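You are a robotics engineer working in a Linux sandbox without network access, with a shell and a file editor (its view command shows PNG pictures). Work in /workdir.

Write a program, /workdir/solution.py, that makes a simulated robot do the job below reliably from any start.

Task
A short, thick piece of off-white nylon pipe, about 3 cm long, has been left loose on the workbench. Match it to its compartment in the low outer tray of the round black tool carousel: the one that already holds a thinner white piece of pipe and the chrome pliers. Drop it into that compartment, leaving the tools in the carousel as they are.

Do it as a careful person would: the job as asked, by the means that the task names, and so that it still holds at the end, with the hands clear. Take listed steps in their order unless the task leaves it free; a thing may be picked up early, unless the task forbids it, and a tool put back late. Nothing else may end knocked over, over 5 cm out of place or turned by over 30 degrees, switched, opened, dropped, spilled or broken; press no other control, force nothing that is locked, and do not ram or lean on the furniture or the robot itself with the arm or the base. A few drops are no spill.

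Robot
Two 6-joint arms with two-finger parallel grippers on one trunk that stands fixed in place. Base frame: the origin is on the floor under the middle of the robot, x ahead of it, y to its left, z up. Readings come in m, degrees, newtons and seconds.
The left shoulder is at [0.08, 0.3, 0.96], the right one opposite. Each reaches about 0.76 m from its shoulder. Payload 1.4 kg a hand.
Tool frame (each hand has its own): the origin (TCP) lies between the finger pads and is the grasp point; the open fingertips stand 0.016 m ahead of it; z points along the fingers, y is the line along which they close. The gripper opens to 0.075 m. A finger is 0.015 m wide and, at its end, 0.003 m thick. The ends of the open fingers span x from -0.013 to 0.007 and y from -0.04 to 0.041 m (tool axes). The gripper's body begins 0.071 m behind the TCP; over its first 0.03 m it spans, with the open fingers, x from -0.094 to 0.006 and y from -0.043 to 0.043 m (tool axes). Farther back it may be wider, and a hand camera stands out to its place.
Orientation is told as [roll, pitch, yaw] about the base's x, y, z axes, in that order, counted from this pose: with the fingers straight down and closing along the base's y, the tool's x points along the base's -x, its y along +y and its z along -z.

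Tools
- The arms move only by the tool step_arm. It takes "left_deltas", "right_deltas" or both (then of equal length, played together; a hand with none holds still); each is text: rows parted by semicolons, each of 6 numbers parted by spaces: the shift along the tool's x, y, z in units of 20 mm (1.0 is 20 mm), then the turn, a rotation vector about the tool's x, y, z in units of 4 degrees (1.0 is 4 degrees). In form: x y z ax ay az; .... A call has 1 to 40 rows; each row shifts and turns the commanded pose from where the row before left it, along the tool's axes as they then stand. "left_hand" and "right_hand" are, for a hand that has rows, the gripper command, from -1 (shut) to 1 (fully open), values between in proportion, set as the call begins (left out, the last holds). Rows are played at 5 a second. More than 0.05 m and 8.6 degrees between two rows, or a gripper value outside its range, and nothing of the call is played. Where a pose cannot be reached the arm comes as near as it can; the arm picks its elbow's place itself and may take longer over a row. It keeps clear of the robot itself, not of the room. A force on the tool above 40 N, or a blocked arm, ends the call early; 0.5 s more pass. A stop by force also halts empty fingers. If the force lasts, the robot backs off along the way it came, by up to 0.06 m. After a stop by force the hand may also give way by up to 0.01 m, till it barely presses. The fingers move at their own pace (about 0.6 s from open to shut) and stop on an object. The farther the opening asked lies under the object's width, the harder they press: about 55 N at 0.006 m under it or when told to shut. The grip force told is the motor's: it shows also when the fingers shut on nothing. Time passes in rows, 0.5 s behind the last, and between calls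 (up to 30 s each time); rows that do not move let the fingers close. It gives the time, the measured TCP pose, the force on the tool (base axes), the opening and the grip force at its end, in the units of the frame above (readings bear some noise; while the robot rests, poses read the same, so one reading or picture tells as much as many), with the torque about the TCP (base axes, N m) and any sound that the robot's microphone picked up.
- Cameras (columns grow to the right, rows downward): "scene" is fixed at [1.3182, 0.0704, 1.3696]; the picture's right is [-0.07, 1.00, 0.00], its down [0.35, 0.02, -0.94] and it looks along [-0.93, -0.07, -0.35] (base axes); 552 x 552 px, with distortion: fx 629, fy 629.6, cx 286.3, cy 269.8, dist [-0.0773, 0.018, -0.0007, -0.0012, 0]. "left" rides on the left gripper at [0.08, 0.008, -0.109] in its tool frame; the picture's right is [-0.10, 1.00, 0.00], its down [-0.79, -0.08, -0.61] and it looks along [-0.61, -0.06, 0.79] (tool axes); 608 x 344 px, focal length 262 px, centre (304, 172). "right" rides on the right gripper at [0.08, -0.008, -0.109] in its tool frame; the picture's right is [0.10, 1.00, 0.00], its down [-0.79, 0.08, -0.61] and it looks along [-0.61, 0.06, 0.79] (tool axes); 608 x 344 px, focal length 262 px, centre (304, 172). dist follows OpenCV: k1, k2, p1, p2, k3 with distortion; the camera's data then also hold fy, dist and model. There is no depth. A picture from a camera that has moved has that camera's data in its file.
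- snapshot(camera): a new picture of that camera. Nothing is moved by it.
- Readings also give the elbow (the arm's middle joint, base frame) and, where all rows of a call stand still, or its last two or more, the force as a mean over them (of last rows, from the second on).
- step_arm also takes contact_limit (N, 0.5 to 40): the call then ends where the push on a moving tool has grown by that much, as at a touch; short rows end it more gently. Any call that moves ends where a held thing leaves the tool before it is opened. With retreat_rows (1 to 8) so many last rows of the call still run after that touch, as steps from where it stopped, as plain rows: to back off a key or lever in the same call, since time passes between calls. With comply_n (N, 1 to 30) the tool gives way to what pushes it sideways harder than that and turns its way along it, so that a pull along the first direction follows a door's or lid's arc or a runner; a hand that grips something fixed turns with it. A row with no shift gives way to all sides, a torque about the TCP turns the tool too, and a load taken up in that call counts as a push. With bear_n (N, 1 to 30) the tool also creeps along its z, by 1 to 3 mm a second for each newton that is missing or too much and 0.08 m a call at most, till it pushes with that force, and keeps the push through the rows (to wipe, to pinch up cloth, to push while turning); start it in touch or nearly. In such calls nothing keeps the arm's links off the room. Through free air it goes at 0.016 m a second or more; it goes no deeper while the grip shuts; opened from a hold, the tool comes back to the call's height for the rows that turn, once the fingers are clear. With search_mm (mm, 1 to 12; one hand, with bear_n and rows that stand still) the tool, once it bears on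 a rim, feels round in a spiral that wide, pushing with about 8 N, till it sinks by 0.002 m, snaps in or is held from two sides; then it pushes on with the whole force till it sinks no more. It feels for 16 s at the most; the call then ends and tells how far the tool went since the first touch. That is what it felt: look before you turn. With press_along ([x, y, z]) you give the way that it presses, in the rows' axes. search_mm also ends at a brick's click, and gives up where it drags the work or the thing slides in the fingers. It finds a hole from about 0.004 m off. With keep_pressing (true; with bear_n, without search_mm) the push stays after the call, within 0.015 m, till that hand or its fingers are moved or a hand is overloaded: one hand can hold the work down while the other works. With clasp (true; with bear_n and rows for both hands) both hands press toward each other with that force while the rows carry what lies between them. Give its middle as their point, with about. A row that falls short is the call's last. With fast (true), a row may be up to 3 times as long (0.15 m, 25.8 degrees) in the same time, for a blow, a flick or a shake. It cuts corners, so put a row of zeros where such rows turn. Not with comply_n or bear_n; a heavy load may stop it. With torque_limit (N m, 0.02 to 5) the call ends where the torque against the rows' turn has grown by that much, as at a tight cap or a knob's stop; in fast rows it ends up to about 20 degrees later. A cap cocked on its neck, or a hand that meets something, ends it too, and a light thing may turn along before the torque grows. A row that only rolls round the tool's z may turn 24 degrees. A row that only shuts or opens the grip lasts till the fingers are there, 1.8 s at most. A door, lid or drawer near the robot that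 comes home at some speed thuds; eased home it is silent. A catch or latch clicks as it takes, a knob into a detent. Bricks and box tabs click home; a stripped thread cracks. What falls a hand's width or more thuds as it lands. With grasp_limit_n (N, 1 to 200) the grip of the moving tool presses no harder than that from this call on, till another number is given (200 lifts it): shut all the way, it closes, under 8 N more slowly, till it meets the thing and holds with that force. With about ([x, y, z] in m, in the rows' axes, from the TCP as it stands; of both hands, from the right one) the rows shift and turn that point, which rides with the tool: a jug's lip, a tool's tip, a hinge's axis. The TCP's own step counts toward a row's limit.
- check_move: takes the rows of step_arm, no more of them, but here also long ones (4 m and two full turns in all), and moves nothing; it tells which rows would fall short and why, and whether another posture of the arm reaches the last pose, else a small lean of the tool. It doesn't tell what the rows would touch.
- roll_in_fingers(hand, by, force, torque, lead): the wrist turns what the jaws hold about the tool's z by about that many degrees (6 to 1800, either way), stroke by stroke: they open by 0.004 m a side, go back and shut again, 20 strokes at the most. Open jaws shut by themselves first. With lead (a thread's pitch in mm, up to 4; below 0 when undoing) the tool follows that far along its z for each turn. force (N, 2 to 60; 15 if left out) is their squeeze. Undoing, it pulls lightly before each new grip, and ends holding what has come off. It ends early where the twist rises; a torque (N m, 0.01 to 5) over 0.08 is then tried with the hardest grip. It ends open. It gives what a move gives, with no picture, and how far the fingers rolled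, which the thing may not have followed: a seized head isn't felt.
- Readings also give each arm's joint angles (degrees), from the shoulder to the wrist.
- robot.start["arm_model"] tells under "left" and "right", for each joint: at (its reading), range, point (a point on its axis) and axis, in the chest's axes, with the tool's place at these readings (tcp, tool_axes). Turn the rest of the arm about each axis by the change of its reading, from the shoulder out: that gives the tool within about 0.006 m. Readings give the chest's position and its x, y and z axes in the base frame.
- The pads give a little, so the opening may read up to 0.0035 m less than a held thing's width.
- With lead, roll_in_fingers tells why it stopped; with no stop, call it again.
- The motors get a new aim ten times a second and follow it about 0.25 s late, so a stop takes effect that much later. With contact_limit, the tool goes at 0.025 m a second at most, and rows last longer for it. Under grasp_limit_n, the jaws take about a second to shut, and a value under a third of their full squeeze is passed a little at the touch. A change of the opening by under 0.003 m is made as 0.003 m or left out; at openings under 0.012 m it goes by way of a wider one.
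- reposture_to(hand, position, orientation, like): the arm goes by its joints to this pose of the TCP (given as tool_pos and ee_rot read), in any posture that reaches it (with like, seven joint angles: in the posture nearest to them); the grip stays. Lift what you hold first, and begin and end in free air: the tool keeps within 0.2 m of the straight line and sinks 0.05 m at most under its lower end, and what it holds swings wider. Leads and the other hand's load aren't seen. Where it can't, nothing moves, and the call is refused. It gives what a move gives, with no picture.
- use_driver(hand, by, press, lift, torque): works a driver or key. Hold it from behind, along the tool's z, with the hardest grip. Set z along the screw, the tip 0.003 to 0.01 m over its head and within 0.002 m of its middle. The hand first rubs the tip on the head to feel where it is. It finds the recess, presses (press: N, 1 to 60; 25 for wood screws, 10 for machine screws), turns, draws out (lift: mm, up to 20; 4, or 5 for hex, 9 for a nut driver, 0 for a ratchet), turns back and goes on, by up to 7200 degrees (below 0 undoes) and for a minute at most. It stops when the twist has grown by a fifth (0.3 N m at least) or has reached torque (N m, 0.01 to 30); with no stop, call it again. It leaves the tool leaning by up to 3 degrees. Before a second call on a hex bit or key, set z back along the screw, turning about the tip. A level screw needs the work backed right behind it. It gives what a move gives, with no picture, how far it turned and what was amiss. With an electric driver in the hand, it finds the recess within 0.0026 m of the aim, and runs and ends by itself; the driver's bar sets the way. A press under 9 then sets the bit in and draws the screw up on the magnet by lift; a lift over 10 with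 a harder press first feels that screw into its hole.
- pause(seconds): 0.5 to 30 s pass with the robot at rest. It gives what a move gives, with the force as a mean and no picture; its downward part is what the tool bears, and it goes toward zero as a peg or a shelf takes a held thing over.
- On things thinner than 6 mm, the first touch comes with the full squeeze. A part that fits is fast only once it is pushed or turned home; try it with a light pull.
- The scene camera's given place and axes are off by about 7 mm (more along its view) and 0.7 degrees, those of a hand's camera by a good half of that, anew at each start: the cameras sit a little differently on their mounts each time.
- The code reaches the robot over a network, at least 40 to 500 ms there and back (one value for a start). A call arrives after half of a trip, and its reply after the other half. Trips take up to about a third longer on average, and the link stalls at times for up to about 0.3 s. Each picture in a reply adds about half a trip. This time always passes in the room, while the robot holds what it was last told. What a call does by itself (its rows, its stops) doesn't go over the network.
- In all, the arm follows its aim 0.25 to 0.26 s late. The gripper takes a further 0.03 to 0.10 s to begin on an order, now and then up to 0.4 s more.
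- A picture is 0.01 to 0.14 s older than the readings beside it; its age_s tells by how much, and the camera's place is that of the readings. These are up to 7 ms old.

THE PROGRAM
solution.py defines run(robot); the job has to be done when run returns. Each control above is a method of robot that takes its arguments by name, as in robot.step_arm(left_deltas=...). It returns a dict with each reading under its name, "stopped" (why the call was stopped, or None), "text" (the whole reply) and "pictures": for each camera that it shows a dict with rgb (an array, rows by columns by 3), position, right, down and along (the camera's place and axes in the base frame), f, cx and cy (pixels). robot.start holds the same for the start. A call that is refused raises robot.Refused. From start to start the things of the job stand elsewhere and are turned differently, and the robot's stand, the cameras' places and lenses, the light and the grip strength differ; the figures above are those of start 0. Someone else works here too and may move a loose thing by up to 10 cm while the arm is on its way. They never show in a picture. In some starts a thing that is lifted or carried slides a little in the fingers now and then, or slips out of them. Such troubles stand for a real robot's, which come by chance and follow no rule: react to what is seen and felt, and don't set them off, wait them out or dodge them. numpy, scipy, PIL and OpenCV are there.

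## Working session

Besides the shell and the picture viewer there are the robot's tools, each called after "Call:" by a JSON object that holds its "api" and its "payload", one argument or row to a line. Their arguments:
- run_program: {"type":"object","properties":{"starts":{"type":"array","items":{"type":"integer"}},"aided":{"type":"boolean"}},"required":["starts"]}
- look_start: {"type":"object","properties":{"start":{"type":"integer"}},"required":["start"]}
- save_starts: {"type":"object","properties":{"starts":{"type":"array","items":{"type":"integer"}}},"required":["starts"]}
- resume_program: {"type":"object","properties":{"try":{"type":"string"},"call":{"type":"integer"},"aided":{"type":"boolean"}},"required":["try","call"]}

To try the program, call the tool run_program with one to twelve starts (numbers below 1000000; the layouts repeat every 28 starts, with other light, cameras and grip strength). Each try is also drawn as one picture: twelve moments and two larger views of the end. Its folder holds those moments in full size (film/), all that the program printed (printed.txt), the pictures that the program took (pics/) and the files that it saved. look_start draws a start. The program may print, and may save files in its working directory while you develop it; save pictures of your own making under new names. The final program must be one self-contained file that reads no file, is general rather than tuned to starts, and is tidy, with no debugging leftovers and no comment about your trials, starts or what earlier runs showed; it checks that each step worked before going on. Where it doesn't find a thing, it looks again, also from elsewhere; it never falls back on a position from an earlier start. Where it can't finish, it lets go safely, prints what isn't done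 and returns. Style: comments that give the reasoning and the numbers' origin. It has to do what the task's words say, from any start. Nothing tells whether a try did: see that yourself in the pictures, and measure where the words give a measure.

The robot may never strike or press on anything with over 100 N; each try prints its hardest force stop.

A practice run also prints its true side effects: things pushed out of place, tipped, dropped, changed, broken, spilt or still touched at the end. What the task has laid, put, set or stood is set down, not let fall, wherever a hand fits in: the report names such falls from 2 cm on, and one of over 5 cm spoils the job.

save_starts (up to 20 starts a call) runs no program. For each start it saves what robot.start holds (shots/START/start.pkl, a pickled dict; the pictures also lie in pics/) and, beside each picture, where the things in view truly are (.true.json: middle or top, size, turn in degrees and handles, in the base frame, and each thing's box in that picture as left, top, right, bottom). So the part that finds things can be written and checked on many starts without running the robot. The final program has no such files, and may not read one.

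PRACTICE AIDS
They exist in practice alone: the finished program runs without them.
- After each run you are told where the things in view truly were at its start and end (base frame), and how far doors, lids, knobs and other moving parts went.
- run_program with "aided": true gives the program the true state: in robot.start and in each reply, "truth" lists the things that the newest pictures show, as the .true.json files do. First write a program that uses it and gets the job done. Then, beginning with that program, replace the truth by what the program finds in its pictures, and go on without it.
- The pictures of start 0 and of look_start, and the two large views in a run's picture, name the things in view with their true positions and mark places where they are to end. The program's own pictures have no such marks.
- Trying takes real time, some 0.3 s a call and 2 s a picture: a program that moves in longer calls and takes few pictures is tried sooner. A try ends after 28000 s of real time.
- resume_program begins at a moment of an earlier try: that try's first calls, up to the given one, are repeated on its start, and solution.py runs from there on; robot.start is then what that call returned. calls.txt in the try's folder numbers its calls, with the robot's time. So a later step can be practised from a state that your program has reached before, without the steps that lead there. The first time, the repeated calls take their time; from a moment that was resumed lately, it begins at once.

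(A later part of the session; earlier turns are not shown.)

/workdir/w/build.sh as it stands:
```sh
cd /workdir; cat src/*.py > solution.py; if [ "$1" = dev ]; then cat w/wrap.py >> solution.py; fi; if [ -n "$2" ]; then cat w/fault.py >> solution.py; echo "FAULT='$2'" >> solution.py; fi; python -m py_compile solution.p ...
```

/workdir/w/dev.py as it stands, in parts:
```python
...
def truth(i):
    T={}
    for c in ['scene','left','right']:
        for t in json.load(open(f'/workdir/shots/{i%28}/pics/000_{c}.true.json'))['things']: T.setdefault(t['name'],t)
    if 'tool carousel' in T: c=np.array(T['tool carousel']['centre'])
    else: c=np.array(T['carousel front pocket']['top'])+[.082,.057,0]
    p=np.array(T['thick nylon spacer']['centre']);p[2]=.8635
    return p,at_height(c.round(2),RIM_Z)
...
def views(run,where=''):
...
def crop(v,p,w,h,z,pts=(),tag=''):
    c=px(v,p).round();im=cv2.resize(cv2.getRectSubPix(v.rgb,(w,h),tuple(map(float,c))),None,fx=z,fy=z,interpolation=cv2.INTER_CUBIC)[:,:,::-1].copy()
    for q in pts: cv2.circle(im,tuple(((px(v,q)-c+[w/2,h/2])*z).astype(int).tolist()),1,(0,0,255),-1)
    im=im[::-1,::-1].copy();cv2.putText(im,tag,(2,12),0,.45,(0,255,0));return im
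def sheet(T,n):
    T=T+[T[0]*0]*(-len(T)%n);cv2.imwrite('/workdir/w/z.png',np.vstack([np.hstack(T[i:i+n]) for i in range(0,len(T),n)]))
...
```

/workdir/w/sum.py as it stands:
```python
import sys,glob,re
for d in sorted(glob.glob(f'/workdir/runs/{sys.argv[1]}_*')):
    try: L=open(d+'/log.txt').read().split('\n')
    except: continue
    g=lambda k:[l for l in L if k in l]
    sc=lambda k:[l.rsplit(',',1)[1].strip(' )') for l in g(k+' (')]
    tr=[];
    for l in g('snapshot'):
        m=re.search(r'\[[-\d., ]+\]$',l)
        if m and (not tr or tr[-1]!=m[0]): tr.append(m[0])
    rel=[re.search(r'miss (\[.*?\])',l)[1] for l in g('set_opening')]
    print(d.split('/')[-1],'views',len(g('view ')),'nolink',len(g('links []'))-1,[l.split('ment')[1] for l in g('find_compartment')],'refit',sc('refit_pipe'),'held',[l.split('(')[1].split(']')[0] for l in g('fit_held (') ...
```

Call:
{"api": "run_program", "payload": {
  "starts": [11,13,15,16,17,18,23,24],
  "aided": true
}}

```text
start 11: the program ran to its end; ended at 80 s after 32 calls; force stops 0; side effects: none; picture: runs/010_start11/film.png
truly, at the start (base frame, m): thick nylon spacer middle [0.461, -0.022, 0.863], turned -130.0 degrees; carousel front pocket top [0.568, -0.157, 0.863], turned -145.0 degrees; thin nylon spacer middle [0.543, -0.134, 0.875], turned -90.0 degrees; chrome flat-nose pliers middle [0.563, -0.106, 0.939], turned -87.0 degrees; steel probe middle [0.585, -0.124, 0.947], turned 117.0 degrees; flat-nose pliers handle middle [0.571, -0.106, 0.937], turned to -0.0 degrees (shut 0.0, open 28.0); tray power lead middle [0.662, 0.255, 0.921], turned to 0.0 degrees (shut 0.0, open -25.0); deck hatch plate middle [0.65, -0.41, 0.853], turned -90.0 degrees; flat precision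 screwdriver middle [0.647, -0.176, 0.96], turned 115.0 degrees; round file middle [0.602, -0.105, 0.993], turned 115.0 degrees; wedge gauge middle [0.569, -0.053, 0.882], turned -65.0 degrees; rudder servo wheel middle [0.708, 0.293, 0.954], turned to 0.0 degrees (shut 0.0, open 45.0); tool carousel middle [0.65, -0.1, 0.894], turned to 0.0 degrees (shut 0.0, open 360.0); plane servo wheel middle [0.732, 0.307, 0.953], turned to -0.0 degrees (shut 0.0, open 45.0); hull end cap middle [0.635, 0.55, 0.858], turned -90.0 degrees; cross precision screwdriver middle [0.705, -0.153, 0.96], turned 116.0 degrees
truly, at the end (base frame, m): thick nylon spacer middle [0.577, -0.168, 0.876], turned -122.0 degrees; carousel front pocket top [0.568, -0.157, 0.863], turned -145.0 degrees; thin nylon spacer middle [0.543, -0.134, 0.875], turned -90.0 degrees; steel probe middle [0.585, -0.124, 0.947], turned 117.0 degrees; chrome flat-nose pliers middle [0.563, -0.106, 0.939], turned -87.0 degrees; deck hatch plate middle [0.65, -0.41, 0.853], turned -90.0 degrees; tray power lead middle [0.662, 0.255, 0.921], turned to 0.0 degrees (shut 0.0, open -25.0); flat-nose pliers handle middle [0.571, -0.106, 0.937], turned to -0.0 degrees (shut 0.0, open 28.0); hull end cap middle [0.635, 0.55, 0.858], turned -90.0 degrees; round file middle [0.602, -0.105, 0.993], turned 115.0 degrees; flat precision screwdriver middle [0.647, -0.176, 0.96], turned 115.0 degrees; rudder servo wheel middle [0.708, 0.293, 0.954], turned to 0.0 degrees (shut 0.0, open 45.0); steel parts dish middle [0.65, -0.58, 0.871], turned -90.0 degrees; plane servo wheel middle [0.732, 0.307, 0.953], turned to -0.0 degrees (shut 0.0, open 45.0); rudder push rod middle [0.746, 0.434, 0.959], slid to -0.0 (shut 0.0,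 open 0.007); submarine drive tray middle [0.743, 0.362, 0.912], turned -90.0 degrees
truly, parts that move: flat-nose pliers handle turns from 0 (shut) to 28 (open) degrees: -0 at the start, -0 to -0 on the way, -0 at the end; tray power lead turns from 0 (shut) to -25 (open) degrees: 0 at the start, 0 to 0 on the way, 0 at the end; rudder servo wheel turns from 0 (shut) to 45 (open) degrees: 0 at the start, 0 to 0 on the way, 0 at the end; tool carousel turns from 0 (shut) to 360 (open) degrees: 0 at the start, 0 to 0 on the way, 0 at the end; plane servo wheel turns from 0 (shut) to 45 (open) degrees: -0 at the start, -0 to -0 on the way, -0 at the end; rudder push rod slides from 0 (shut) to 7 (open) mm: -0 at the start, -0 to -0 on the way, -0 at the end
Done: the thick pipe is in the compartment with the thin pipe and the pliers.

start 13: the program ran to its end; ended at 130 s after 51 calls; force stops 0; side effects: none; picture: runs/010_start13/film.png
truly, at the start (base frame, m): thick nylon spacer middle [0.444, 0.163, 0.863], turned 11.0 degrees; carousel front pocket top [0.568, -0.107, 0.863], turned -145.0 degrees; thin nylon spacer middle [0.543, -0.084, 0.875], turned -90.0 degrees; tray power lead middle [0.662, 0.305, 0.921], turned to 0.0 degrees (shut 0.0, open -25.0); steel probe middle [0.585, -0.074, 0.947], turned 117.0 degrees; chrome flat-nose pliers middle [0.563, -0.056, 0.939], turned -87.0 degrees; flat-nose pliers handle middle [0.571, -0.056, 0.937], turned to -0.0 degrees (shut 0.0, open 28.0); flat precision screwdriver middle [0.647, -0.126, 0.96], turned 115.0 degrees; notched glue spreader middle [0.617, 0.066, 0.899], turned -163.0 degrees; rudder servo wheel middle [0.708, 0.343, 0.954], turned to 0.0 degrees (shut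 0.0, open 45.0); round file middle [0.602, -0.055, 0.993], turned 115.0 degrees; steel parts dish middle [0.65, -0.53, 0.871], turned -90.0 degrees; wedge gauge middle [0.569, -0.003, 0.882], turned -65.0 degrees; plane servo wheel middle [0.732, 0.357, 0.953], turned to -0.0 degrees (shut 0.0, open 45.0); small steel hex key middle [0.709, 0.167, 0.866], turned -54.0 degrees; tool carousel middle [0.65, -0.05, 0.894], turned to 0.0 degrees (shut 0.0, open 360.0)
truly, at the end (base frame, m): thick nylon spacer middle [0.582, -0.112, 0.878], turned -19.0 degrees; carousel front pocket top [0.568, -0.107, 0.863], turned -145.0 degrees; vice jaw middle [0.33, -0.62, 0.92], slid to 0.0 (shut 0.0, open 0.08); vice screw bar middle [0.255, -0.62, 0.896], turned to 0.0 degrees (shut 0.0, open 200.0); tray power lead middle [0.662, 0.305, 0.921], turned to 0.0 degrees (shut 0.0, open -25.0); deck hatch plate middle [0.65, -0.36, 0.853], turned -90.0 degrees; rudder servo wheel middle [0.708, 0.343, 0.954], turned to 0.0 degrees (shut 0.0, open 45.0); steel parts dish middle [0.65, -0.53, 0.871], turned -90.0 degrees; thin nylon spacer middle [0.543, -0.084, 0.875], turned -90.0 degrees; steel probe middle [0.585, -0.074, 0.947], turned 117.0 degrees; chrome flat-nose pliers middle [0.563, -0.056, 0.939], turned -87.0 degrees; plane servo wheel middle [0.732, 0.357, 0.953], turned to -0.0 degrees (shut 0.0, open 45.0); hull end cap middle [0.635, 0.6, 0.858], turned -90.0 degrees; flat-nose pliers handle middle [0.571, -0.056, 0.937], turned to -0.0 degrees (shut 0.0, open 28.0); flat precision screwdriver middle [0.647, -0.126, 0.96], turned 115.0 degrees; round file middle [0.602, -0.055, 0.993], turned 115.0 degrees
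truly, parts that move: tray power lead turns from 0 (shut) to -25 (open) degrees: 0 at the start, 0 to 0 on the way, 0 at the end; flat-nose pliers handle turns from 0 (shut) to 28 (open) degrees: -0 at the start, -0 to -0 on the way, -0 at the end; rudder servo wheel turns from 0 (shut) to 45 (open) degrees: 0 at the start, 0 to 0 on the way, 0 at the end; plane servo wheel turns from 0 (shut) to 45 (open) degrees: -0 at the start, -0 to -0 on the way, -0 at the end; tool carousel turns from 0 (shut) to 360 (open) degrees: 0 at the start, 0 to 0 on the way, 0 at the end; rudder push rod slides from 0 (shut) to 7 (open) mm: -0 at the start, -0 to -0 on the way, -0 at the end; vice jaw slides from 0 (shut) to 80 (open) mm: 0 at the start, 0 to 0 on the way, 0 at the end; vice screw bar turns from 0 (shut) to 200 (open) degrees: 0 at the start, 0 to 0 on the way, 0 at the end
Done: the thick pipe is in the compartment with the thin pipe and the pliers.

start 15: the program ran to its end; ended at 77 s after 33 calls; force stops 0; side effects: none; picture: runs/010_start15/film.png
truly, at the start (base frame, m): thick nylon spacer middle [0.57, -0.046, 0.863], turned 116.0 degrees; carousel front pocket top [0.668, -0.157, 0.863], turned -145.0 degrees; thin nylon spacer middle [0.643, -0.134, 0.875], turned -90.0 degrees; chrome flat-nose pliers middle [0.663, -0.106, 0.939], turned -87.0 degrees; flat-nose pliers handle middle [0.671, -0.106, 0.937], turned to -0.0 degrees (shut 0.0, open 28.0); steel probe middle [0.685, -0.124, 0.947], turned 117.0 degrees; tray power lead middle [0.762, 0.255, 0.921], turned to 0.0 degrees (shut 0.0, open -25.0); wedge gauge middle [0.669, -0.053, 0.882], turned -65.0 degrees; round file middle [0.702, -0.105, 0.993], turned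 115.0 degrees; flat precision screwdriver middle [0.747, -0.176, 0.96], turned 115.0 degrees; tool carousel middle [0.75, -0.1, 0.894], turned to 0.0 degrees (shut 0.0, open 360.0); rudder servo wheel middle [0.808, 0.293, 0.954], turned to 0.0 degrees (shut 0.0, open 45.0); hull end cap middle [0.735, 0.55, 0.858], turned -90.0 degrees; detail brush middle [0.732, -0.054, 0.997], turned 115.0 degrees; cross precision screwdriver middle [0.805, -0.153, 0.96], turned 116.0 degrees; plane servo wheel middle [0.832, 0.307, 0.953], turned to -0.0 degrees (shut 0.0, open 45.0)
truly, at the end (base frame, m): thick nylon spacer middle [0.676, -0.167, 0.876], turned 132.0 degrees; carousel front pocket top [0.668, -0.157, 0.863], turned -145.0 degrees; vice screw bar middle [0.355, -0.67, 0.896], turned to 0.0 degrees (shut 0.0, open 200.0); vice jaw middle [0.43, -0.67, 0.92], slid to 0.0 (shut 0.0, open 0.08); thin nylon spacer middle [0.643, -0.134, 0.875], turned -90.0 degrees; chrome flat-nose pliers middle [0.663, -0.106, 0.939], turned -87.0 degrees; steel probe middle [0.685, -0.124, 0.947], turned 117.0 degrees; flat-nose pliers handle middle [0.671, -0.106, 0.937], turned to -0.0 degrees (shut 0.0, open 28.0)
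truly, parts that move: flat-nose pliers handle turns from 0 (shut) to 28 (open) degrees: -0 at the start, -0 to -0 on the way, -0 at the end; tray power lead turns from 0 (shut) to -25 (open) degrees: 0 at the start, 0 to 0 on the way, 0 at the end; tool carousel turns from 0 (shut) to 360 (open) degrees: 0 at the start, 0 to 0 on the way, 0 at the end; rudder servo wheel turns from 0 (shut) to 45 (open) degrees: 0 at the start, 0 to 0 on the way, 0 at the end; plane servo wheel turns from 0 (shut) to 45 (open) degrees: -0 at the start, -0 to -0 on the way, -0 at the end; vice screw bar turns from 0 (shut) to 200 (open) degrees: 0 at the start, 0 to 0 on the way, 0 at the end; vice jaw slides from 0 (shut) to 80 (open) mm: 0 at the start, 0 to 0 on the way, 0 at the end
Done: the thick pipe is in the compartment with the thin pipe and the pliers.

start 16: the program ran to its end; ended at 76 s after 32 calls; force stops 0; side effects: none; picture: runs/010_start16/film.png
truly, at the start (base frame, m): thick nylon spacer middle [0.378, 0.162, 0.863], turned 108.0 degrees; carousel front pocket top [0.568, -0.057, 0.863], turned -145.0 degrees; deck hatch plate middle [0.65, -0.31, 0.853], turned -90.0 degrees; tray power lead middle [0.662, 0.355, 0.921], turned to 0.0 degrees (shut 0.0, open -25.0); wedge gauge middle [0.569, 0.047, 0.882], turned -65.0 degrees; thin nylon spacer middle [0.543, -0.034, 0.875], turned -90.0 degrees; steel parts dish middle [0.65, -0.48, 0.871], turned -90.0 degrees; mini tube cutter middle [0.642, 0.092, 0.875], turned -65.0 degrees; flux brush middle [0.628, 0.084, 0.969], turned 115.0 degrees; thin hex key middle [0.722, 0.273, 0.851], turned -90.0 degrees; rudder servo wheel middle [0.708, 0.393, 0.954], turned to 0.0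 degrees (shut 0.0, open 45.0); small steel hex key middle [0.709, 0.217, 0.866], turned -54.0 degrees; wooden dowel middle [0.635, 0.075, 0.962], turned 114.0 degrees; medium steel hex key middle [0.713, 0.216, 0.867], turned -54.0 degrees; steel probe middle [0.585, -0.024, 0.947], turned 117.0 degrees; hex key holder middle [0.728, 0.211, 0.857], turned -54.0 degrees
truly, at the end (base frame, m): thick nylon spacer middle [0.578, -0.065, 0.876], turned 95.0 degrees; carousel front pocket top [0.568, -0.057, 0.863], turned -145.0 degrees; vice jaw middle [0.33, -0.57, 0.92], slid to 0.0 (shut 0.0, open 0.08); tray power lead middle [0.662, 0.355, 0.921], turned to 0.0 degrees (shut 0.0, open -25.0); deck hatch plate middle [0.65, -0.31, 0.853], turned -90.0 degrees; steel parts dish middle [0.65, -0.48, 0.871], turned -90.0 degrees; rudder servo wheel middle [0.708, 0.393, 0.954], turned to 0.0 degrees (shut 0.0, open 45.0); plane servo wheel middle [0.732, 0.407, 0.953], turned to -0.0 degrees (shut 0.0, open 45.0); notched glue spreader middle [0.617, 0.116, 0.899], turned -163.0 degrees; flux brush middle [0.628, 0.084, 0.969], turned 115.0 degrees; wedge gauge middle [0.569, 0.047, 0.882], turned -65.0 degrees; wooden dowel middle [0.635, 0.075, 0.962], turned 114.0 degrees; thin nylon spacer middle [0.543, -0.034, 0.875], turned -90.0 degrees; hull end cap middle [0.635, 0.65, 0.858], turned -90.0 degrees; submarine drive tray middle [0.743, 0.462, 0.912], turned -90.0 degrees; steel probe middle [0.585, -0.024, 0.947], turned 117.0 degrees
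truly, parts that move: tray power lead turns from 0 (shut) to -25 (open) degrees: 0 at the start, 0 to 0 on the way, 0 at the end; rudder servo wheel turns from 0 (shut) to 45 (open) degrees: 0 at the start, 0 to 0 on the way, 0 at the end; flat-nose pliers handle turns from 0 (shut) to 28 (open) degrees: -0 at the start, -0 to -0 on the way, -0 at the end; tool carousel turns from 0 (shut) to 360 (open) degrees: 0 at the start, 0 to 0 on the way, 0 at the end; plane servo wheel turns from 0 (shut) to 45 (open) degrees: -0 at the start, -0 to -0 on the way, -0 at the end; vice jaw slides from 0 (shut) to 80 (open) mm: 0 at the start, 0 to 0 on the way, 0 at the end
Done: the thick pipe is in the compartment with the thin pipe and the pliers.

start 17: the program ran to its end; ended at 84 s after 41 calls; force stops 0; side effects: none; picture: runs/010_start17/film.png
truly, at the start (base frame, m): thick nylon spacer middle [0.361, 0.083, 0.863], turned 122.0 degrees; thin nylon spacer middle [0.543, -0.134, 0.875], turned -90.0 degrees; chrome flat-nose pliers middle [0.563, -0.106, 0.939], turned -87.0 degrees; flat-nose pliers handle middle [0.571, -0.106, 0.937], turned to -0.0 degrees (shut 0.0, open 28.0); tray power lead middle [0.662, 0.255, 0.921], turned to 0.0 degrees (shut 0.0, open -25.0); round file middle [0.602, -0.105, 0.993], turned 115.0 degrees; wedge gauge middle [0.569, -0.053, 0.882], turned -65.0 degrees; tool carousel middle [0.65, -0.1, 0.894], turned to 0.0 degrees (shut 0.0, open 360.0); hull end cap middle [0.635, 0.55, 0.858], turned -90.0 degrees; cross precision screwdriver middle [0.705, -0.153, 0.96], turned 116.0 degrees; submarine drive tray middle [0.743, 0.362, 0.912], turned -90.0 degrees; detail brush middle [0.632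, -0.054, 0.997], turned 115.0 degrees; notched glue spreader middle [0.617, 0.016, 0.899], turned -163.0 degrees; small steel hex key middle [0.709, 0.117, 0.866], turned -54.0 degrees; medium steel hex key middle [0.713, 0.116, 0.867], turned -54.0 degrees; steel parts dish middle [0.65, -0.58, 0.871], turned -90.0 degrees
truly, at the end (base frame, m): thick nylon spacer middle [0.577, -0.166, 0.876], turned 112.0 degrees; carousel front pocket top [0.568, -0.157, 0.863], turned -145.0 degrees; vice jaw middle [0.33, -0.67, 0.92], slid to 0.0 (shut 0.0, open 0.08); vice screw bar middle [0.255, -0.67, 0.896], turned to 0.0 degrees (shut 0.0, open 200.0); deck hatch plate middle [0.65, -0.41, 0.853], turned -90.0 degrees; steel probe middle [0.585, -0.124, 0.947], turned 117.0 degrees; chrome flat-nose pliers middle [0.563, -0.106, 0.939], turned -87.0 degrees; tray power lead middle [0.662, 0.255, 0.921], turned to 0.0 degrees (shut 0.0, open -25.0); flat-nose pliers handle middle [0.571, -0.106, 0.937], turned to -0.0 degrees (shut 0.0, open 28.0); round file middle [0.602, -0.105, 0.993], turned 115.0 degrees; hull end cap middle [0.635, 0.55, 0.858], turned -90.0 degrees; rudder servo wheel middle [0.708, 0.293, 0.954], turned to 0.0 degrees (shut 0.0, open 45.0); steel parts dish middle [0.65, -0.58, 0.871], turned -90.0 degrees; plane servo wheel middle [0.732, 0.307, 0.953], turned to -0.0 degrees (shut 0.0, open 45.0); rudder push rod middle [0.746, 0.434, 0.959], slid to -0.0 (shut 0.0, open 0.007); submarine drive tray middle [0.743, 0.362, 0.912], turned -90.0 degrees
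truly, parts that move: flat-nose pliers handle turns from 0 (shut) to 28 (open) degrees: -0 at the start, -0 to -0 on the way, -0 at the end; tray power lead turns from 0 (shut) to -25 (open) degrees: 0 at the start, 0 to 0 on the way, 0 at the end; tool carousel turns from 0 (shut) to 360 (open) degrees: 0 at the start, 0 to 0 on the way, 0 at the end; rudder servo wheel turns from 0 (shut) to 45 (open) degrees: 0 at the start, 0 to 0 on the way, 0 at the end; vice jaw slides from 0 (shut) to 80 (open) mm: 0 at the start, 0 to 0 on the way, 0 at the end; vice screw bar turns from 0 (shut) to 200 (open) degrees: 0 at the start, 0 to 0 on the way, 0 at the end; plane servo wheel turns from 0 (shut) to 45 (open) degrees: -0 at the start, -0 to -0 on the way, -0 at the end; rudder push rod slides from 0 (shut) to 7 (open) mm: -0 at the start, -0 to -0 on the way, -0 at the end
Trying again: the pipe is no longer under the hand.
Done: the thick pipe is in the compartment with the thin pipe and the pliers.

start 18: the program ran to its end; ended at 73 s after 33 calls; force stops 0; side effects: none; picture: runs/010_start18/film.png
truly, at the start (base frame, m): thick nylon spacer middle [0.449, 0.098, 0.863], turned 95.0 degrees; carousel front pocket top [0.618, -0.107, 0.863], turned -145.0 degrees; thin nylon spacer middle [0.593, -0.084, 0.875], turned -90.0 degrees; chrome flat-nose pliers middle [0.613, -0.056, 0.939], turned -87.0 degrees; steel probe middle [0.635, -0.074, 0.947], turned 117.0 degrees; flat-nose pliers handle middle [0.621, -0.056, 0.937], turned to -0.0 degrees (shut 0.0, open 28.0); flat precision screwdriver middle [0.697, -0.126, 0.96], turned 115.0 degrees; round file middle [0.652, -0.055, 0.993], turned 115.0 degrees; wedge gauge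 middle [0.619, -0.003, 0.882], turned -65.0 degrees; steel parts dish middle [0.7, -0.53, 0.871], turned -90.0 degrees; tool carousel middle [0.7, -0.05, 0.894], turned to 0.0 degrees (shut 0.0, open 360.0); small steel hex key middle [0.759, 0.167, 0.866], turned -54.0 degrees; flux brush middle [0.678, 0.034, 0.969], turned 115.0 degrees; medium steel hex key middle [0.763, 0.166, 0.867], turned -54.0 degrees; wooden dowel middle [0.685, 0.025, 0.962], turned 114.0 degrees; large steel hex key middle [0.768, 0.164, 0.865], turned -54.0 degrees
truly, at the end (base frame, m): thick nylon spacer middle [0.625, -0.116, 0.876], turned 91.0 degrees; carousel front pocket top [0.618, -0.107, 0.863], turned -145.0 degrees; vice jaw middle [0.38, -0.62, 0.92], slid to 0.0 (shut 0.0, open 0.08); tray power lead middle [0.712, 0.305, 0.921], turned to 0.0 degrees (shut 0.0, open -25.0); deck hatch plate middle [0.7, -0.36, 0.853], turned -90.0 degrees; thin nylon spacer middle [0.593, -0.084, 0.875], turned -90.0 degrees; steel parts dish middle [0.7, -0.53, 0.871], turned -90.0 degrees; rudder servo wheel middle [0.758, 0.343, 0.954], turned to 0.0 degrees (shut 0.0, open 45.0); steel probe middle [0.635, -0.074, 0.947], turned 117.0 degrees; chrome flat-nose pliers middle [0.613, -0.056, 0.939], turned -87.0 degrees; flat-nose pliers handle middle [0.621, -0.056, 0.937], turned to -0.0 degrees (shut 0.0, open 28.0)
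truly, parts that move: flat-nose pliers handle turns from 0 (shut) to 28 (open) degrees: -0 at the start, -0 to -0 on the way, -0 at the end; tool carousel turns from 0 (shut) to 360 (open) degrees: 0 at the start, 0 to 0 on the way, -0 at the end; tray power lead turns from 0 (shut) to -25 (open) degrees: 0 at the start, 0 to 0 on the way, 0 at the end; rudder servo wheel turns from 0 (shut) to 45 (open) degrees: 0 at the start, 0 to 0 on the way, 0 at the end; vice jaw slides from 0 (shut) to 80 (open) mm: 0 at the start, 0 to 0 on the way, 0 at the end
Done: the thick pipe is in the compartment with the thin pipe and the pliers.

start 23: the program ran to its end; ended at 138 s after 60 calls; force stops 0; side effects: none; picture: runs/010_start23/film.png
truly, at the start (base frame, m): thick nylon spacer middle [0.603, 0.063, 0.863], turned 110.0 degrees; carousel front pocket top [0.668, -0.107, 0.863], turned -145.0 degrees; thin nylon spacer middle [0.643, -0.084, 0.875], turned -90.0 degrees; tray power lead middle [0.762, 0.305, 0.921], turned to 0.0 degrees (shut 0.0, open -25.0); chrome flat-nose pliers middle [0.663, -0.056, 0.939], turned -87.0 degrees; steel probe middle [0.685, -0.074, 0.947], turned 117.0 degrees; flat-nose pliers handle middle [0.671, -0.056, 0.937], turned to -0.0 degrees (shut 0.0, open 28.0); notched glue spreader middle [0.717, 0.066, 0.899], turned -163.0 degrees; flat precision screwdriver middle [0.747, -0.126, 0.96], turned 115.0 degrees; round file middle [0.702, -0.055, 0.993], turned 115.0 degrees; wedge gauge middle [0.669, -0.003, 0.882], turned -65.0 degrees; rudder servo wheel middle [0.808, 0.343, 0.954], turned to 0.0 degrees (shut 0.0, open 45.0); steel parts dish middle [0.75, -0.53, 0.871], turned -90.0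 degrees; flux brush middle [0.728, 0.034, 0.969], turned 115.0 degrees; tool carousel middle [0.75, -0.05, 0.894], turned to 0.0 degrees (shut 0.0, open 360.0); thin hex key middle [0.822, 0.223, 0.851], turned -90.0 degrees
truly, at the end (base frame, m): thick nylon spacer middle [0.677, -0.117, 0.876], turned 107.0 degrees; carousel front pocket top [0.668, -0.107, 0.863], turned -145.0 degrees; vice screw bar middle [0.355, -0.62, 0.896], turned to 0.0 degrees (shut 0.0, open 200.0); vice jaw middle [0.43, -0.62, 0.92], slid to 0.0 (shut 0.0, open 0.08)
truly, parts that move: tray power lead turns from 0 (shut) to -25 (open) degrees: 0 at the start, 0 to 0 on the way, 0 at the end; flat-nose pliers handle turns from 0 (shut) to 28 (open) degrees: -0 at the start, -0 to -0 on the way, -0 at the end; rudder servo wheel turns from 0 (shut) to 45 (open) degrees: 0 at the start, 0 to 0 on the way, 0 at the end; tool carousel turns from 0 (shut) to 360 (open) degrees: 0 at the start, 0 to 0 on the way, 0 at the end; plane servo wheel turns from 0 (shut) to 45 (open) degrees: -0 at the start, -0 to -0 on the way, -0 at the end; vice jaw slides from 0 (shut) to 80 (open) mm: 0 at the start, 0 to 0 on the way, 0 at the end; vice screw bar turns from 0 (shut) to 200 (open) degrees: 0 at the start, 0 to 0 on the way, 0 at the end
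Trying again: the pipe is no longer under the hand.
Done: the thick pipe is in the compartment with the thin pipe and the pliers.

start 24: the program ran to its end; ended at 84 s after 34 calls; force stops 0; side effects: none; picture: runs/010_start24/film.png
truly, at the start (base frame, m): thick nylon spacer middle [0.456, 0.063, 0.863], turned 142.0 degrees; carousel front pocket top [0.618, -0.107, 0.863], turned -145.0 degrees; deck hatch plate middle [0.7, -0.36, 0.853], turned -90.0 degrees; tray power lead middle [0.712, 0.305, 0.921], turned to 0.0 degrees (shut 0.0, open -25.0); chrome flat-nose pliers middle [0.613, -0.056, 0.939], turned -87.0 degrees; steel probe middle [0.635, -0.074, 0.947], turned 117.0 degrees; flat-nose pliers handle middle [0.621, -0.056, 0.937], turned to -0.0 degrees (shut 0.0, open 28.0); flat precision screwdriver middle [0.697, -0.126, 0.96], turned 115.0 degrees; notched glue spreader middle [0.667, 0.066, 0.899], turned -163.0 degrees; round file middle [0.652, -0.055, 0.993], turned 115.0 degrees; wedge gauge middle [0.619, -0.003, 0.882], turned -65.0 degrees; steel parts dish middle [0.7, -0.53, 0.871], turned -90.0 degrees; thin hex key middle [0.772, 0.223, 0.851], turned -90.0 degrees; mini tube cutter middle [0.692, 0.042, 0.875], turned -65.0 degrees; tool carousel middle [0.7, -0.05, 0.894], turned to 0.0 degrees (shut 0.0, open 360.0); small steel hex key middle [0.759, 0.167, 0.866], turned -54.0 degrees
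truly, at the end (base frame, m): thick nylon spacer middle [0.626, -0.117, 0.876], turned 142.0 degrees; carousel front pocket top [0.618, -0.107, 0.863], turned -145.0 degrees; vice jaw middle [0.38, -0.62, 0.92], slid to 0.0 (shut 0.0, open 0.08); tray power lead middle [0.712, 0.305, 0.921], turned to 0.0 degrees (shut 0.0, open -25.0); deck hatch plate middle [0.7, -0.36, 0.853], turned -90.0 degrees; steel parts dish middle [0.7, -0.53, 0.871], turned -90.0 degrees; steel probe middle [0.635, -0.074, 0.947], turned 117.0 degrees; chrome flat-nose pliers middle [0.613, -0.056, 0.939], turned -87.0 degrees; rudder servo wheel middle [0.758, 0.343, 0.954], turned to 0.0 degrees (shut 0.0, open 45.0); flat-nose pliers handle middle [0.621, -0.056, 0.937], turned to -0.0 degrees (shut 0.0, open 28.0)
truly, parts that move: tray power lead turns from 0 (shut) to -25 (open) degrees: 0 at the start, 0 to 0 on the way, 0 at the end; flat-nose pliers handle turns from 0 (shut) to 28 (open) degrees: -0 at the start, -0 to -0 on the way, -0 at the end; tool carousel turns from 0 (shut) to 360 (open) degrees: 0 at the start, 0 to 0 on the way, -0 at the end; rudder servo wheel turns from 0 (shut) to 45 (open) degrees: 0 at the start, 0 to 0 on the way, 0 at the end; vice jaw slides from 0 (shut) to 80 (open) mm: 0 at the start, 0 to 0 on the way, 0 at the end
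Done: the thick pipe is in the compartment with the thin pipe and the pliers.
```

```bash
cd /workdir && python w/sum.py 010; grep -E "deliver|withdraw|fit_" runs/010_start13/log.txt | cut -c1-170; cat > w/q.py <<'E'
exec(open('w/dev.py').read())
T=[]
for run in('010_start13','008_start14','010_start11'):
  for v in views(run)[-4:]:
    print(run,v.n,v.where,v.truth)
    T.append(crop(v,np.array(v.truth['centre']),100,100,3,tag=f'{run} {v.n}'))
sheet(T,4)
E
python w/q.py
```

```text
010_start11 views 15 nolink 0 [' [180.0, 198.0, 182.5]'] refit ['0.89'] held ['[6.0, 0.0, 15.9'] ['1.26'] tray ['1.0'] miss [-0.3, -0.6, -1.4] [-0.6, -1.7, -1.4] | [0.461, -0.022, 0.863] [0.532, -0.209, 0.911] [0.577, -0.168, 0.876]
010_start13 views 19 nolink 1 [' [179.5, 198.0, 186.5]'] refit ['0.87', '0.84'] held ['[6.2, -0.0, 16.6'] ['0.98'] tray ['1.0'] miss [1.1, 1.1, -0.7] [-0.8, 0.2, 0.7] [-0.9, -0.6, -2.2] [-2.0, -1.4, -1.6] | [0.444, 0.163, 0.863] [0.526, 0.206, 0.863] [0.428, -0.05, 0.863] [0.531, -0.16, 0.912] [0.582, -0.112, 0.878]
010_start15 views 15 nolink 0 [' [180.0, 198.0, 182.5]'] refit ['0.93'] held ['[7.0, -0.0, 16.6'] ['1.15'] tray ['1.0'] miss [-0.1, -0.9, -0.6] [-1.8, -0.1, 1.0] | [0.57, -0.046, 0.863] [0.631, -0.212, 0.913] [0.676, -0.167, 0.876]
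010_start16 views 15 nolink 0 [' [179.0, 197.5, 184.5]'] refit ['0.95'] held ['[6.4, 0.0, 17.1'] ['1.21'] tray ['1.0'] miss [-0.2, -1.3, 0.3] [0.1, 0.5, -0.5] | [0.378, 0.162, 0.863] [0.53, -0.108, 0.913] [0.578, -0.065, 0.876]
010_start17 views 18 nolink 0 [' [179.0, 197.5, 182.5]'] refit ['0.03', '0.88'] held ['[7.9, -0.0, 16.3'] ['1.02'] tray ['1.0'] miss [-0.4, 0.8, -1.6] [-1.4, 0.1, -1.8] | [0.361, 0.083, 0.863] [0.433, 0.095, 0.863] [0.53, -0.208, 0.913] [0.577, -0.166, 0.876]
010_start18 views 15 nolink 1 [' [179.0, 198.0, 183.5]'] refit ['0.92'] held ['[6.1, -0.0, 16.7'] ['1.22'] tray ['1.0'] miss [-1.2, -0.5, -1.2] [-2.4, -1.6, 0.2] | [0.449, 0.098, 0.863] [0.58, -0.157, 0.912] [0.625, -0.116, 0.876]
010_start23 views 21 nolink 1 [' [179.0, 197.5, 181.5]'] refit ['0.09', '0.69', '0.9'] held ['[6.8, 0.0, 17.4'] ['1.25'] tray ['1.0'] miss [-1.4, 1.2, -4.5] [-0.7, 0.6, -0.2] [-0.8, -0.9, 0.3] [-0.7, -0.3, 0.5] | [0.603, 0.063, 0.863] [0.678, 0.125, 0.863] [0.527, -0.048, 0.863] [0.63, -0.159, 0.913] [0.677, -0.117, 0.876]
010_start24 views 15 nolink 0 [' [178.5, 197.5, 183.0]'] refit ['0.92'] held ['[6.0, 0.0, 16.2'] ['1.2'] tray ['1.0'] miss [0.2, -1.3, -0.7] [-0.2, -0.9, -2.0] | [0.456, 0.063, 0.863] [0.577, -0.158, 0.913] [0.626, -0.117, 0.876]
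      fit_rim [649.8, -50.5, 888.8]
      fit_rim [650.0, -50.0, 888.8]
      refit_pipe ([526.6, 206.0, 863.5], [0.0, 0.0, 1.0], 0.87)
29 72.7 l clear_hands/withdraw 8 tip [427.7, -48.5, 888.7] miss [-0.0, -0.2, -1.3] F [0.4, -0.7, -2.4] w 0.0283  
30 74.8 l clear_hands/withdraw 6 tip [378.5, -0.8, 928.9] miss [-0.5, 1.5, -1.2] F [3.2, -2.5, 0.4] w 0.0283  
      refit_pipe ([429.8, -48.8, 863.5], [0.0, 0.0, 1.0], 0.84)
41 104.2 r deliver/travel 10 tip [522.0, -166.0, 878.6] miss [-2.2, -0.7, -1.7] F [-4.0, 0.4, -0.6] w 0.0147  
42 107.3 r deliver/creep 10 tip [531.0, -158.3, 912.1] miss [-0.5, 0.3, -1.0] F [0.3, -0.5, -2.0] w 0.0147  
43 snapshot {'camera': 'right'} deliver [0.531, -0.16, 0.912]
      fit_rim [652.5, -49.0, 888.8]
      fit_held ([6.2, -0.0, 16.6], [-0.76, 0.0, -0.65], 0.98)
44 112.2 r deliver/creep 15 tip [575.3, -117.8, 913.9] miss [-1.7, -0.3, -0.7] F [-5.7, -0.3, 0.2] w 0.0147  
45 115.0 r deliver/creep 9 tip [575.0, -118.7, 880.5] miss [-1.9, -1.2, -1.4] F [1.1, -0.5, 1.5] w 0.0147  
46 117.3 r deliver/release/set_opening 6 tip [575.0, -118.9, 880.3] miss [-2.0, -1.4, -1.6] F [1.0, -0.4, 1.7] w 0.0286  
47 120.2 r clear_hands/withdraw 8 tip [571.8, -121.6, 902.0] miss [-0.9, -0.6, -3.3] F [0.7, 0.6, -1.6] w 0.0286  
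48 122.3 r clear_hands/withdraw 6 tip [523.0, -166.5, 943.7] miss [-0.2, -0.4, -1.6] F [3.9, 1.2, -0.1] w 0.0286  
49 124.7 r is_delivered/look_at/travel 7 tip [523.7, -152.2, 1004.0] miss [-1.2, -0.5, 1.0] F [-5.8, -1.3, -3.0] w 0.0748  
50 snapshot {'camera': 'right'} is_delivered/look_at [0.582, -0.112, 0.878]
010_start13 35 pick_up/hover_over {'name': 'thick nylon spacer', 'centre': [0.428, -0.05, 0.863], 'size': [0.016, 0.016, 0.027], 'yaw': -20.0, 'tilt': 0, 'foot_top_z': [0.85, 0.877]}
010_start13 37 pick_up {'name': 'thick nylon spacer', 'centre': [0.428, -0.05, 0.863], 'size': [0.016, 0.016, 0.027], 'yaw': -20.0, 'tilt': 0, 'foot_top_z': [0.85, 0.877]}
010_start13 43 deliver {'name': 'thick nylon spacer', 'centre': [0.531, -0.16, 0.912], 'size': [0.016, 0.016, 0.027], 'yaw': -12.0, 'tilt': 4, 'foot_top_z': [0.898, 0.927]}
010_start13 50 is_delivered/look_at {'name': 'thick nylon spacer', 'centre': [0.582, -0.112, 0.878], 'size': [0.016, 0.016, 0.027], 'yaw': -19.0, 'tilt': 42, 'foot_top_z': [0.861, 0.896]}
008_start14 20 pick_up/hover_over {'name': 'thick nylon spacer', 'centre': [0.532, 0.143, 0.863], 'size': [0.016, 0.016, 0.027], 'yaw': -58.0, 'tilt': 0, 'foot_top_z': [0.85, 0.877]}
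008_start14 22 pick_up {'name': 'thick nylon spacer', 'centre': [0.532, 0.143, 0.863], 'size': [0.016, 0.016, 0.027], 'yaw': -58.0, 'tilt': 0, 'foot_top_z': [0.85, 0.877]}
008_start14 34 deliver {'name': 'thick nylon spacer', 'centre': [0.625, -0.147, 0.913], 'size': [0.016, 0.016, 0.027], 'yaw': -64.0, 'tilt': 4, 'foot_top_z': [0.899, 0.927]}
008_start14 42 is_delivered/look_at {'name': 'thick nylon spacer', 'centre': [0.678, -0.106, 0.879], 'size': [0.016, 0.016, 0.027], 'yaw': -63.0, 'tilt': 32, 'foot_top_z': [0.862, 0.895]}
010_start11 16 pick_up/hover_over {'name': 'thick nylon spacer', 'centre': [0.461, -0.022, 0.863], 'size': [0.016, 0.016, 0.027], 'yaw': -130.0, 'tilt': 0, 'foot_top_z': [0.85, 0.877]}
010_start11 18 pick_up {'name': 'thick nylon spacer', 'centre': [0.461, -0.022, 0.863], 'size': [0.016, 0.016, 0.027], 'yaw': -130.0, 'tilt': 0, 'foot_top_z': [0.85, 0.877]}
010_start11 24 deliver {'name': 'thick nylon spacer', 'centre': [0.532, -0.209, 0.911], 'size': [0.016, 0.016, 0.027], 'yaw': -122.0, 'tilt': 3, 'foot_top_z': [0.897, 0.925]}
010_start11 31 is_delivered/look_at {'name': 'thick nylon spacer', 'centre': [0.577, -0.168, 0.876], 'size': [0.016, 0.016, 0.027], 'yaw': -122.0, 'tilt': 0, 'foot_top_z': [0.863, 0.89]}
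```

View /workdir/w/z.png

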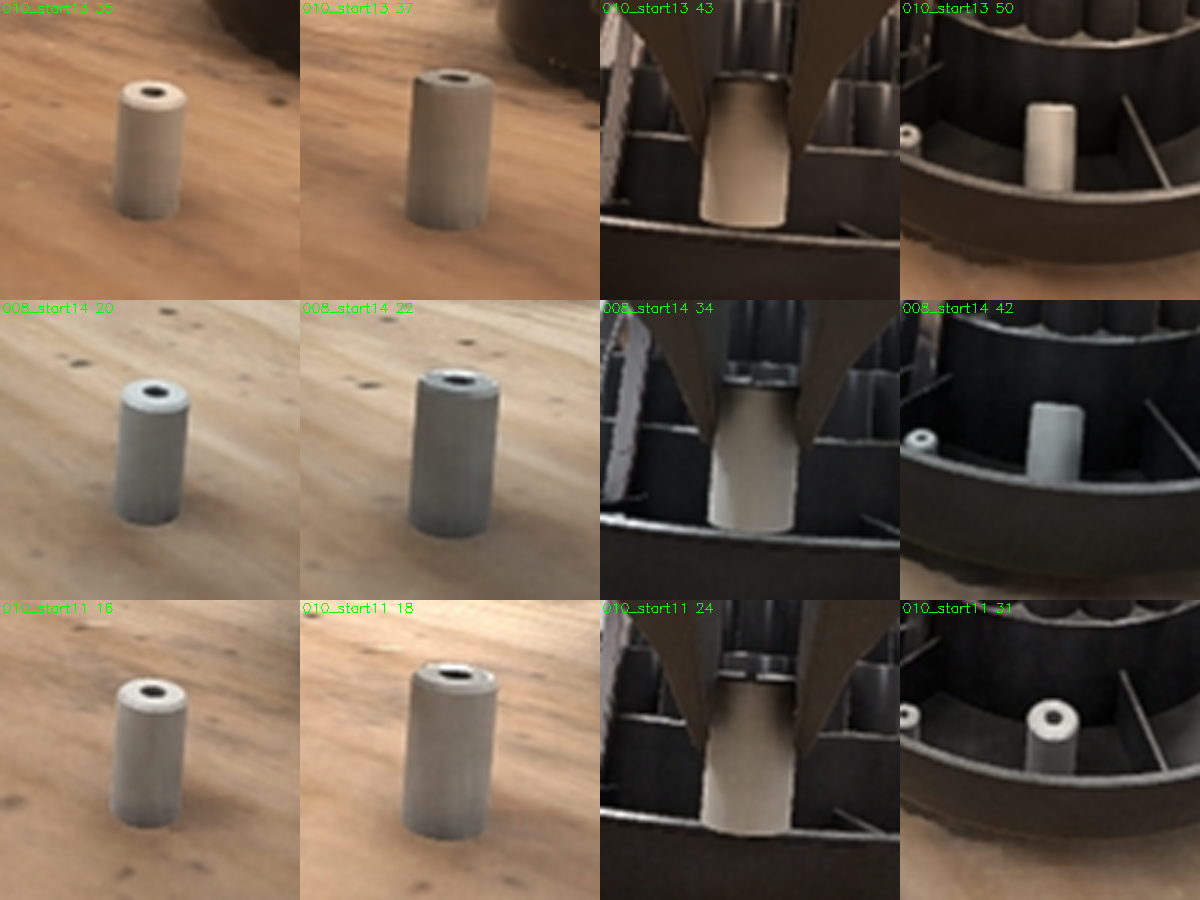

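```bash
cd /workdir && python - <<'E'
import json
for t in json.load(open('shots/13/pics/000_right.true.json'))['things']+json.load(open('shots/13/pics/000_scene.true.json'))['things']+json.load(open('shots/13/pics/000_left.true.json'))['things']:
    if 'pocket' in t['name']: print(t)
E
sh w/build.sh dev topple
```

```text
{'name': 'carousel front pocket', 'top': [0.568, -0.107, 0.863], 'size': [0.036, 0.072], 'yaw': -145.0}
{'name': 'carousel front pocket', 'top': [0.568, -0.107, 0.863], 'size': [0.036, 0.072], 'yaw': -145.0}
{'name': 'carousel front pocket', 'top': [0.568, -0.107, 0.863], 'size': [0.036, 0.072], 'yaw': -145.0}
1331 solution.py
```

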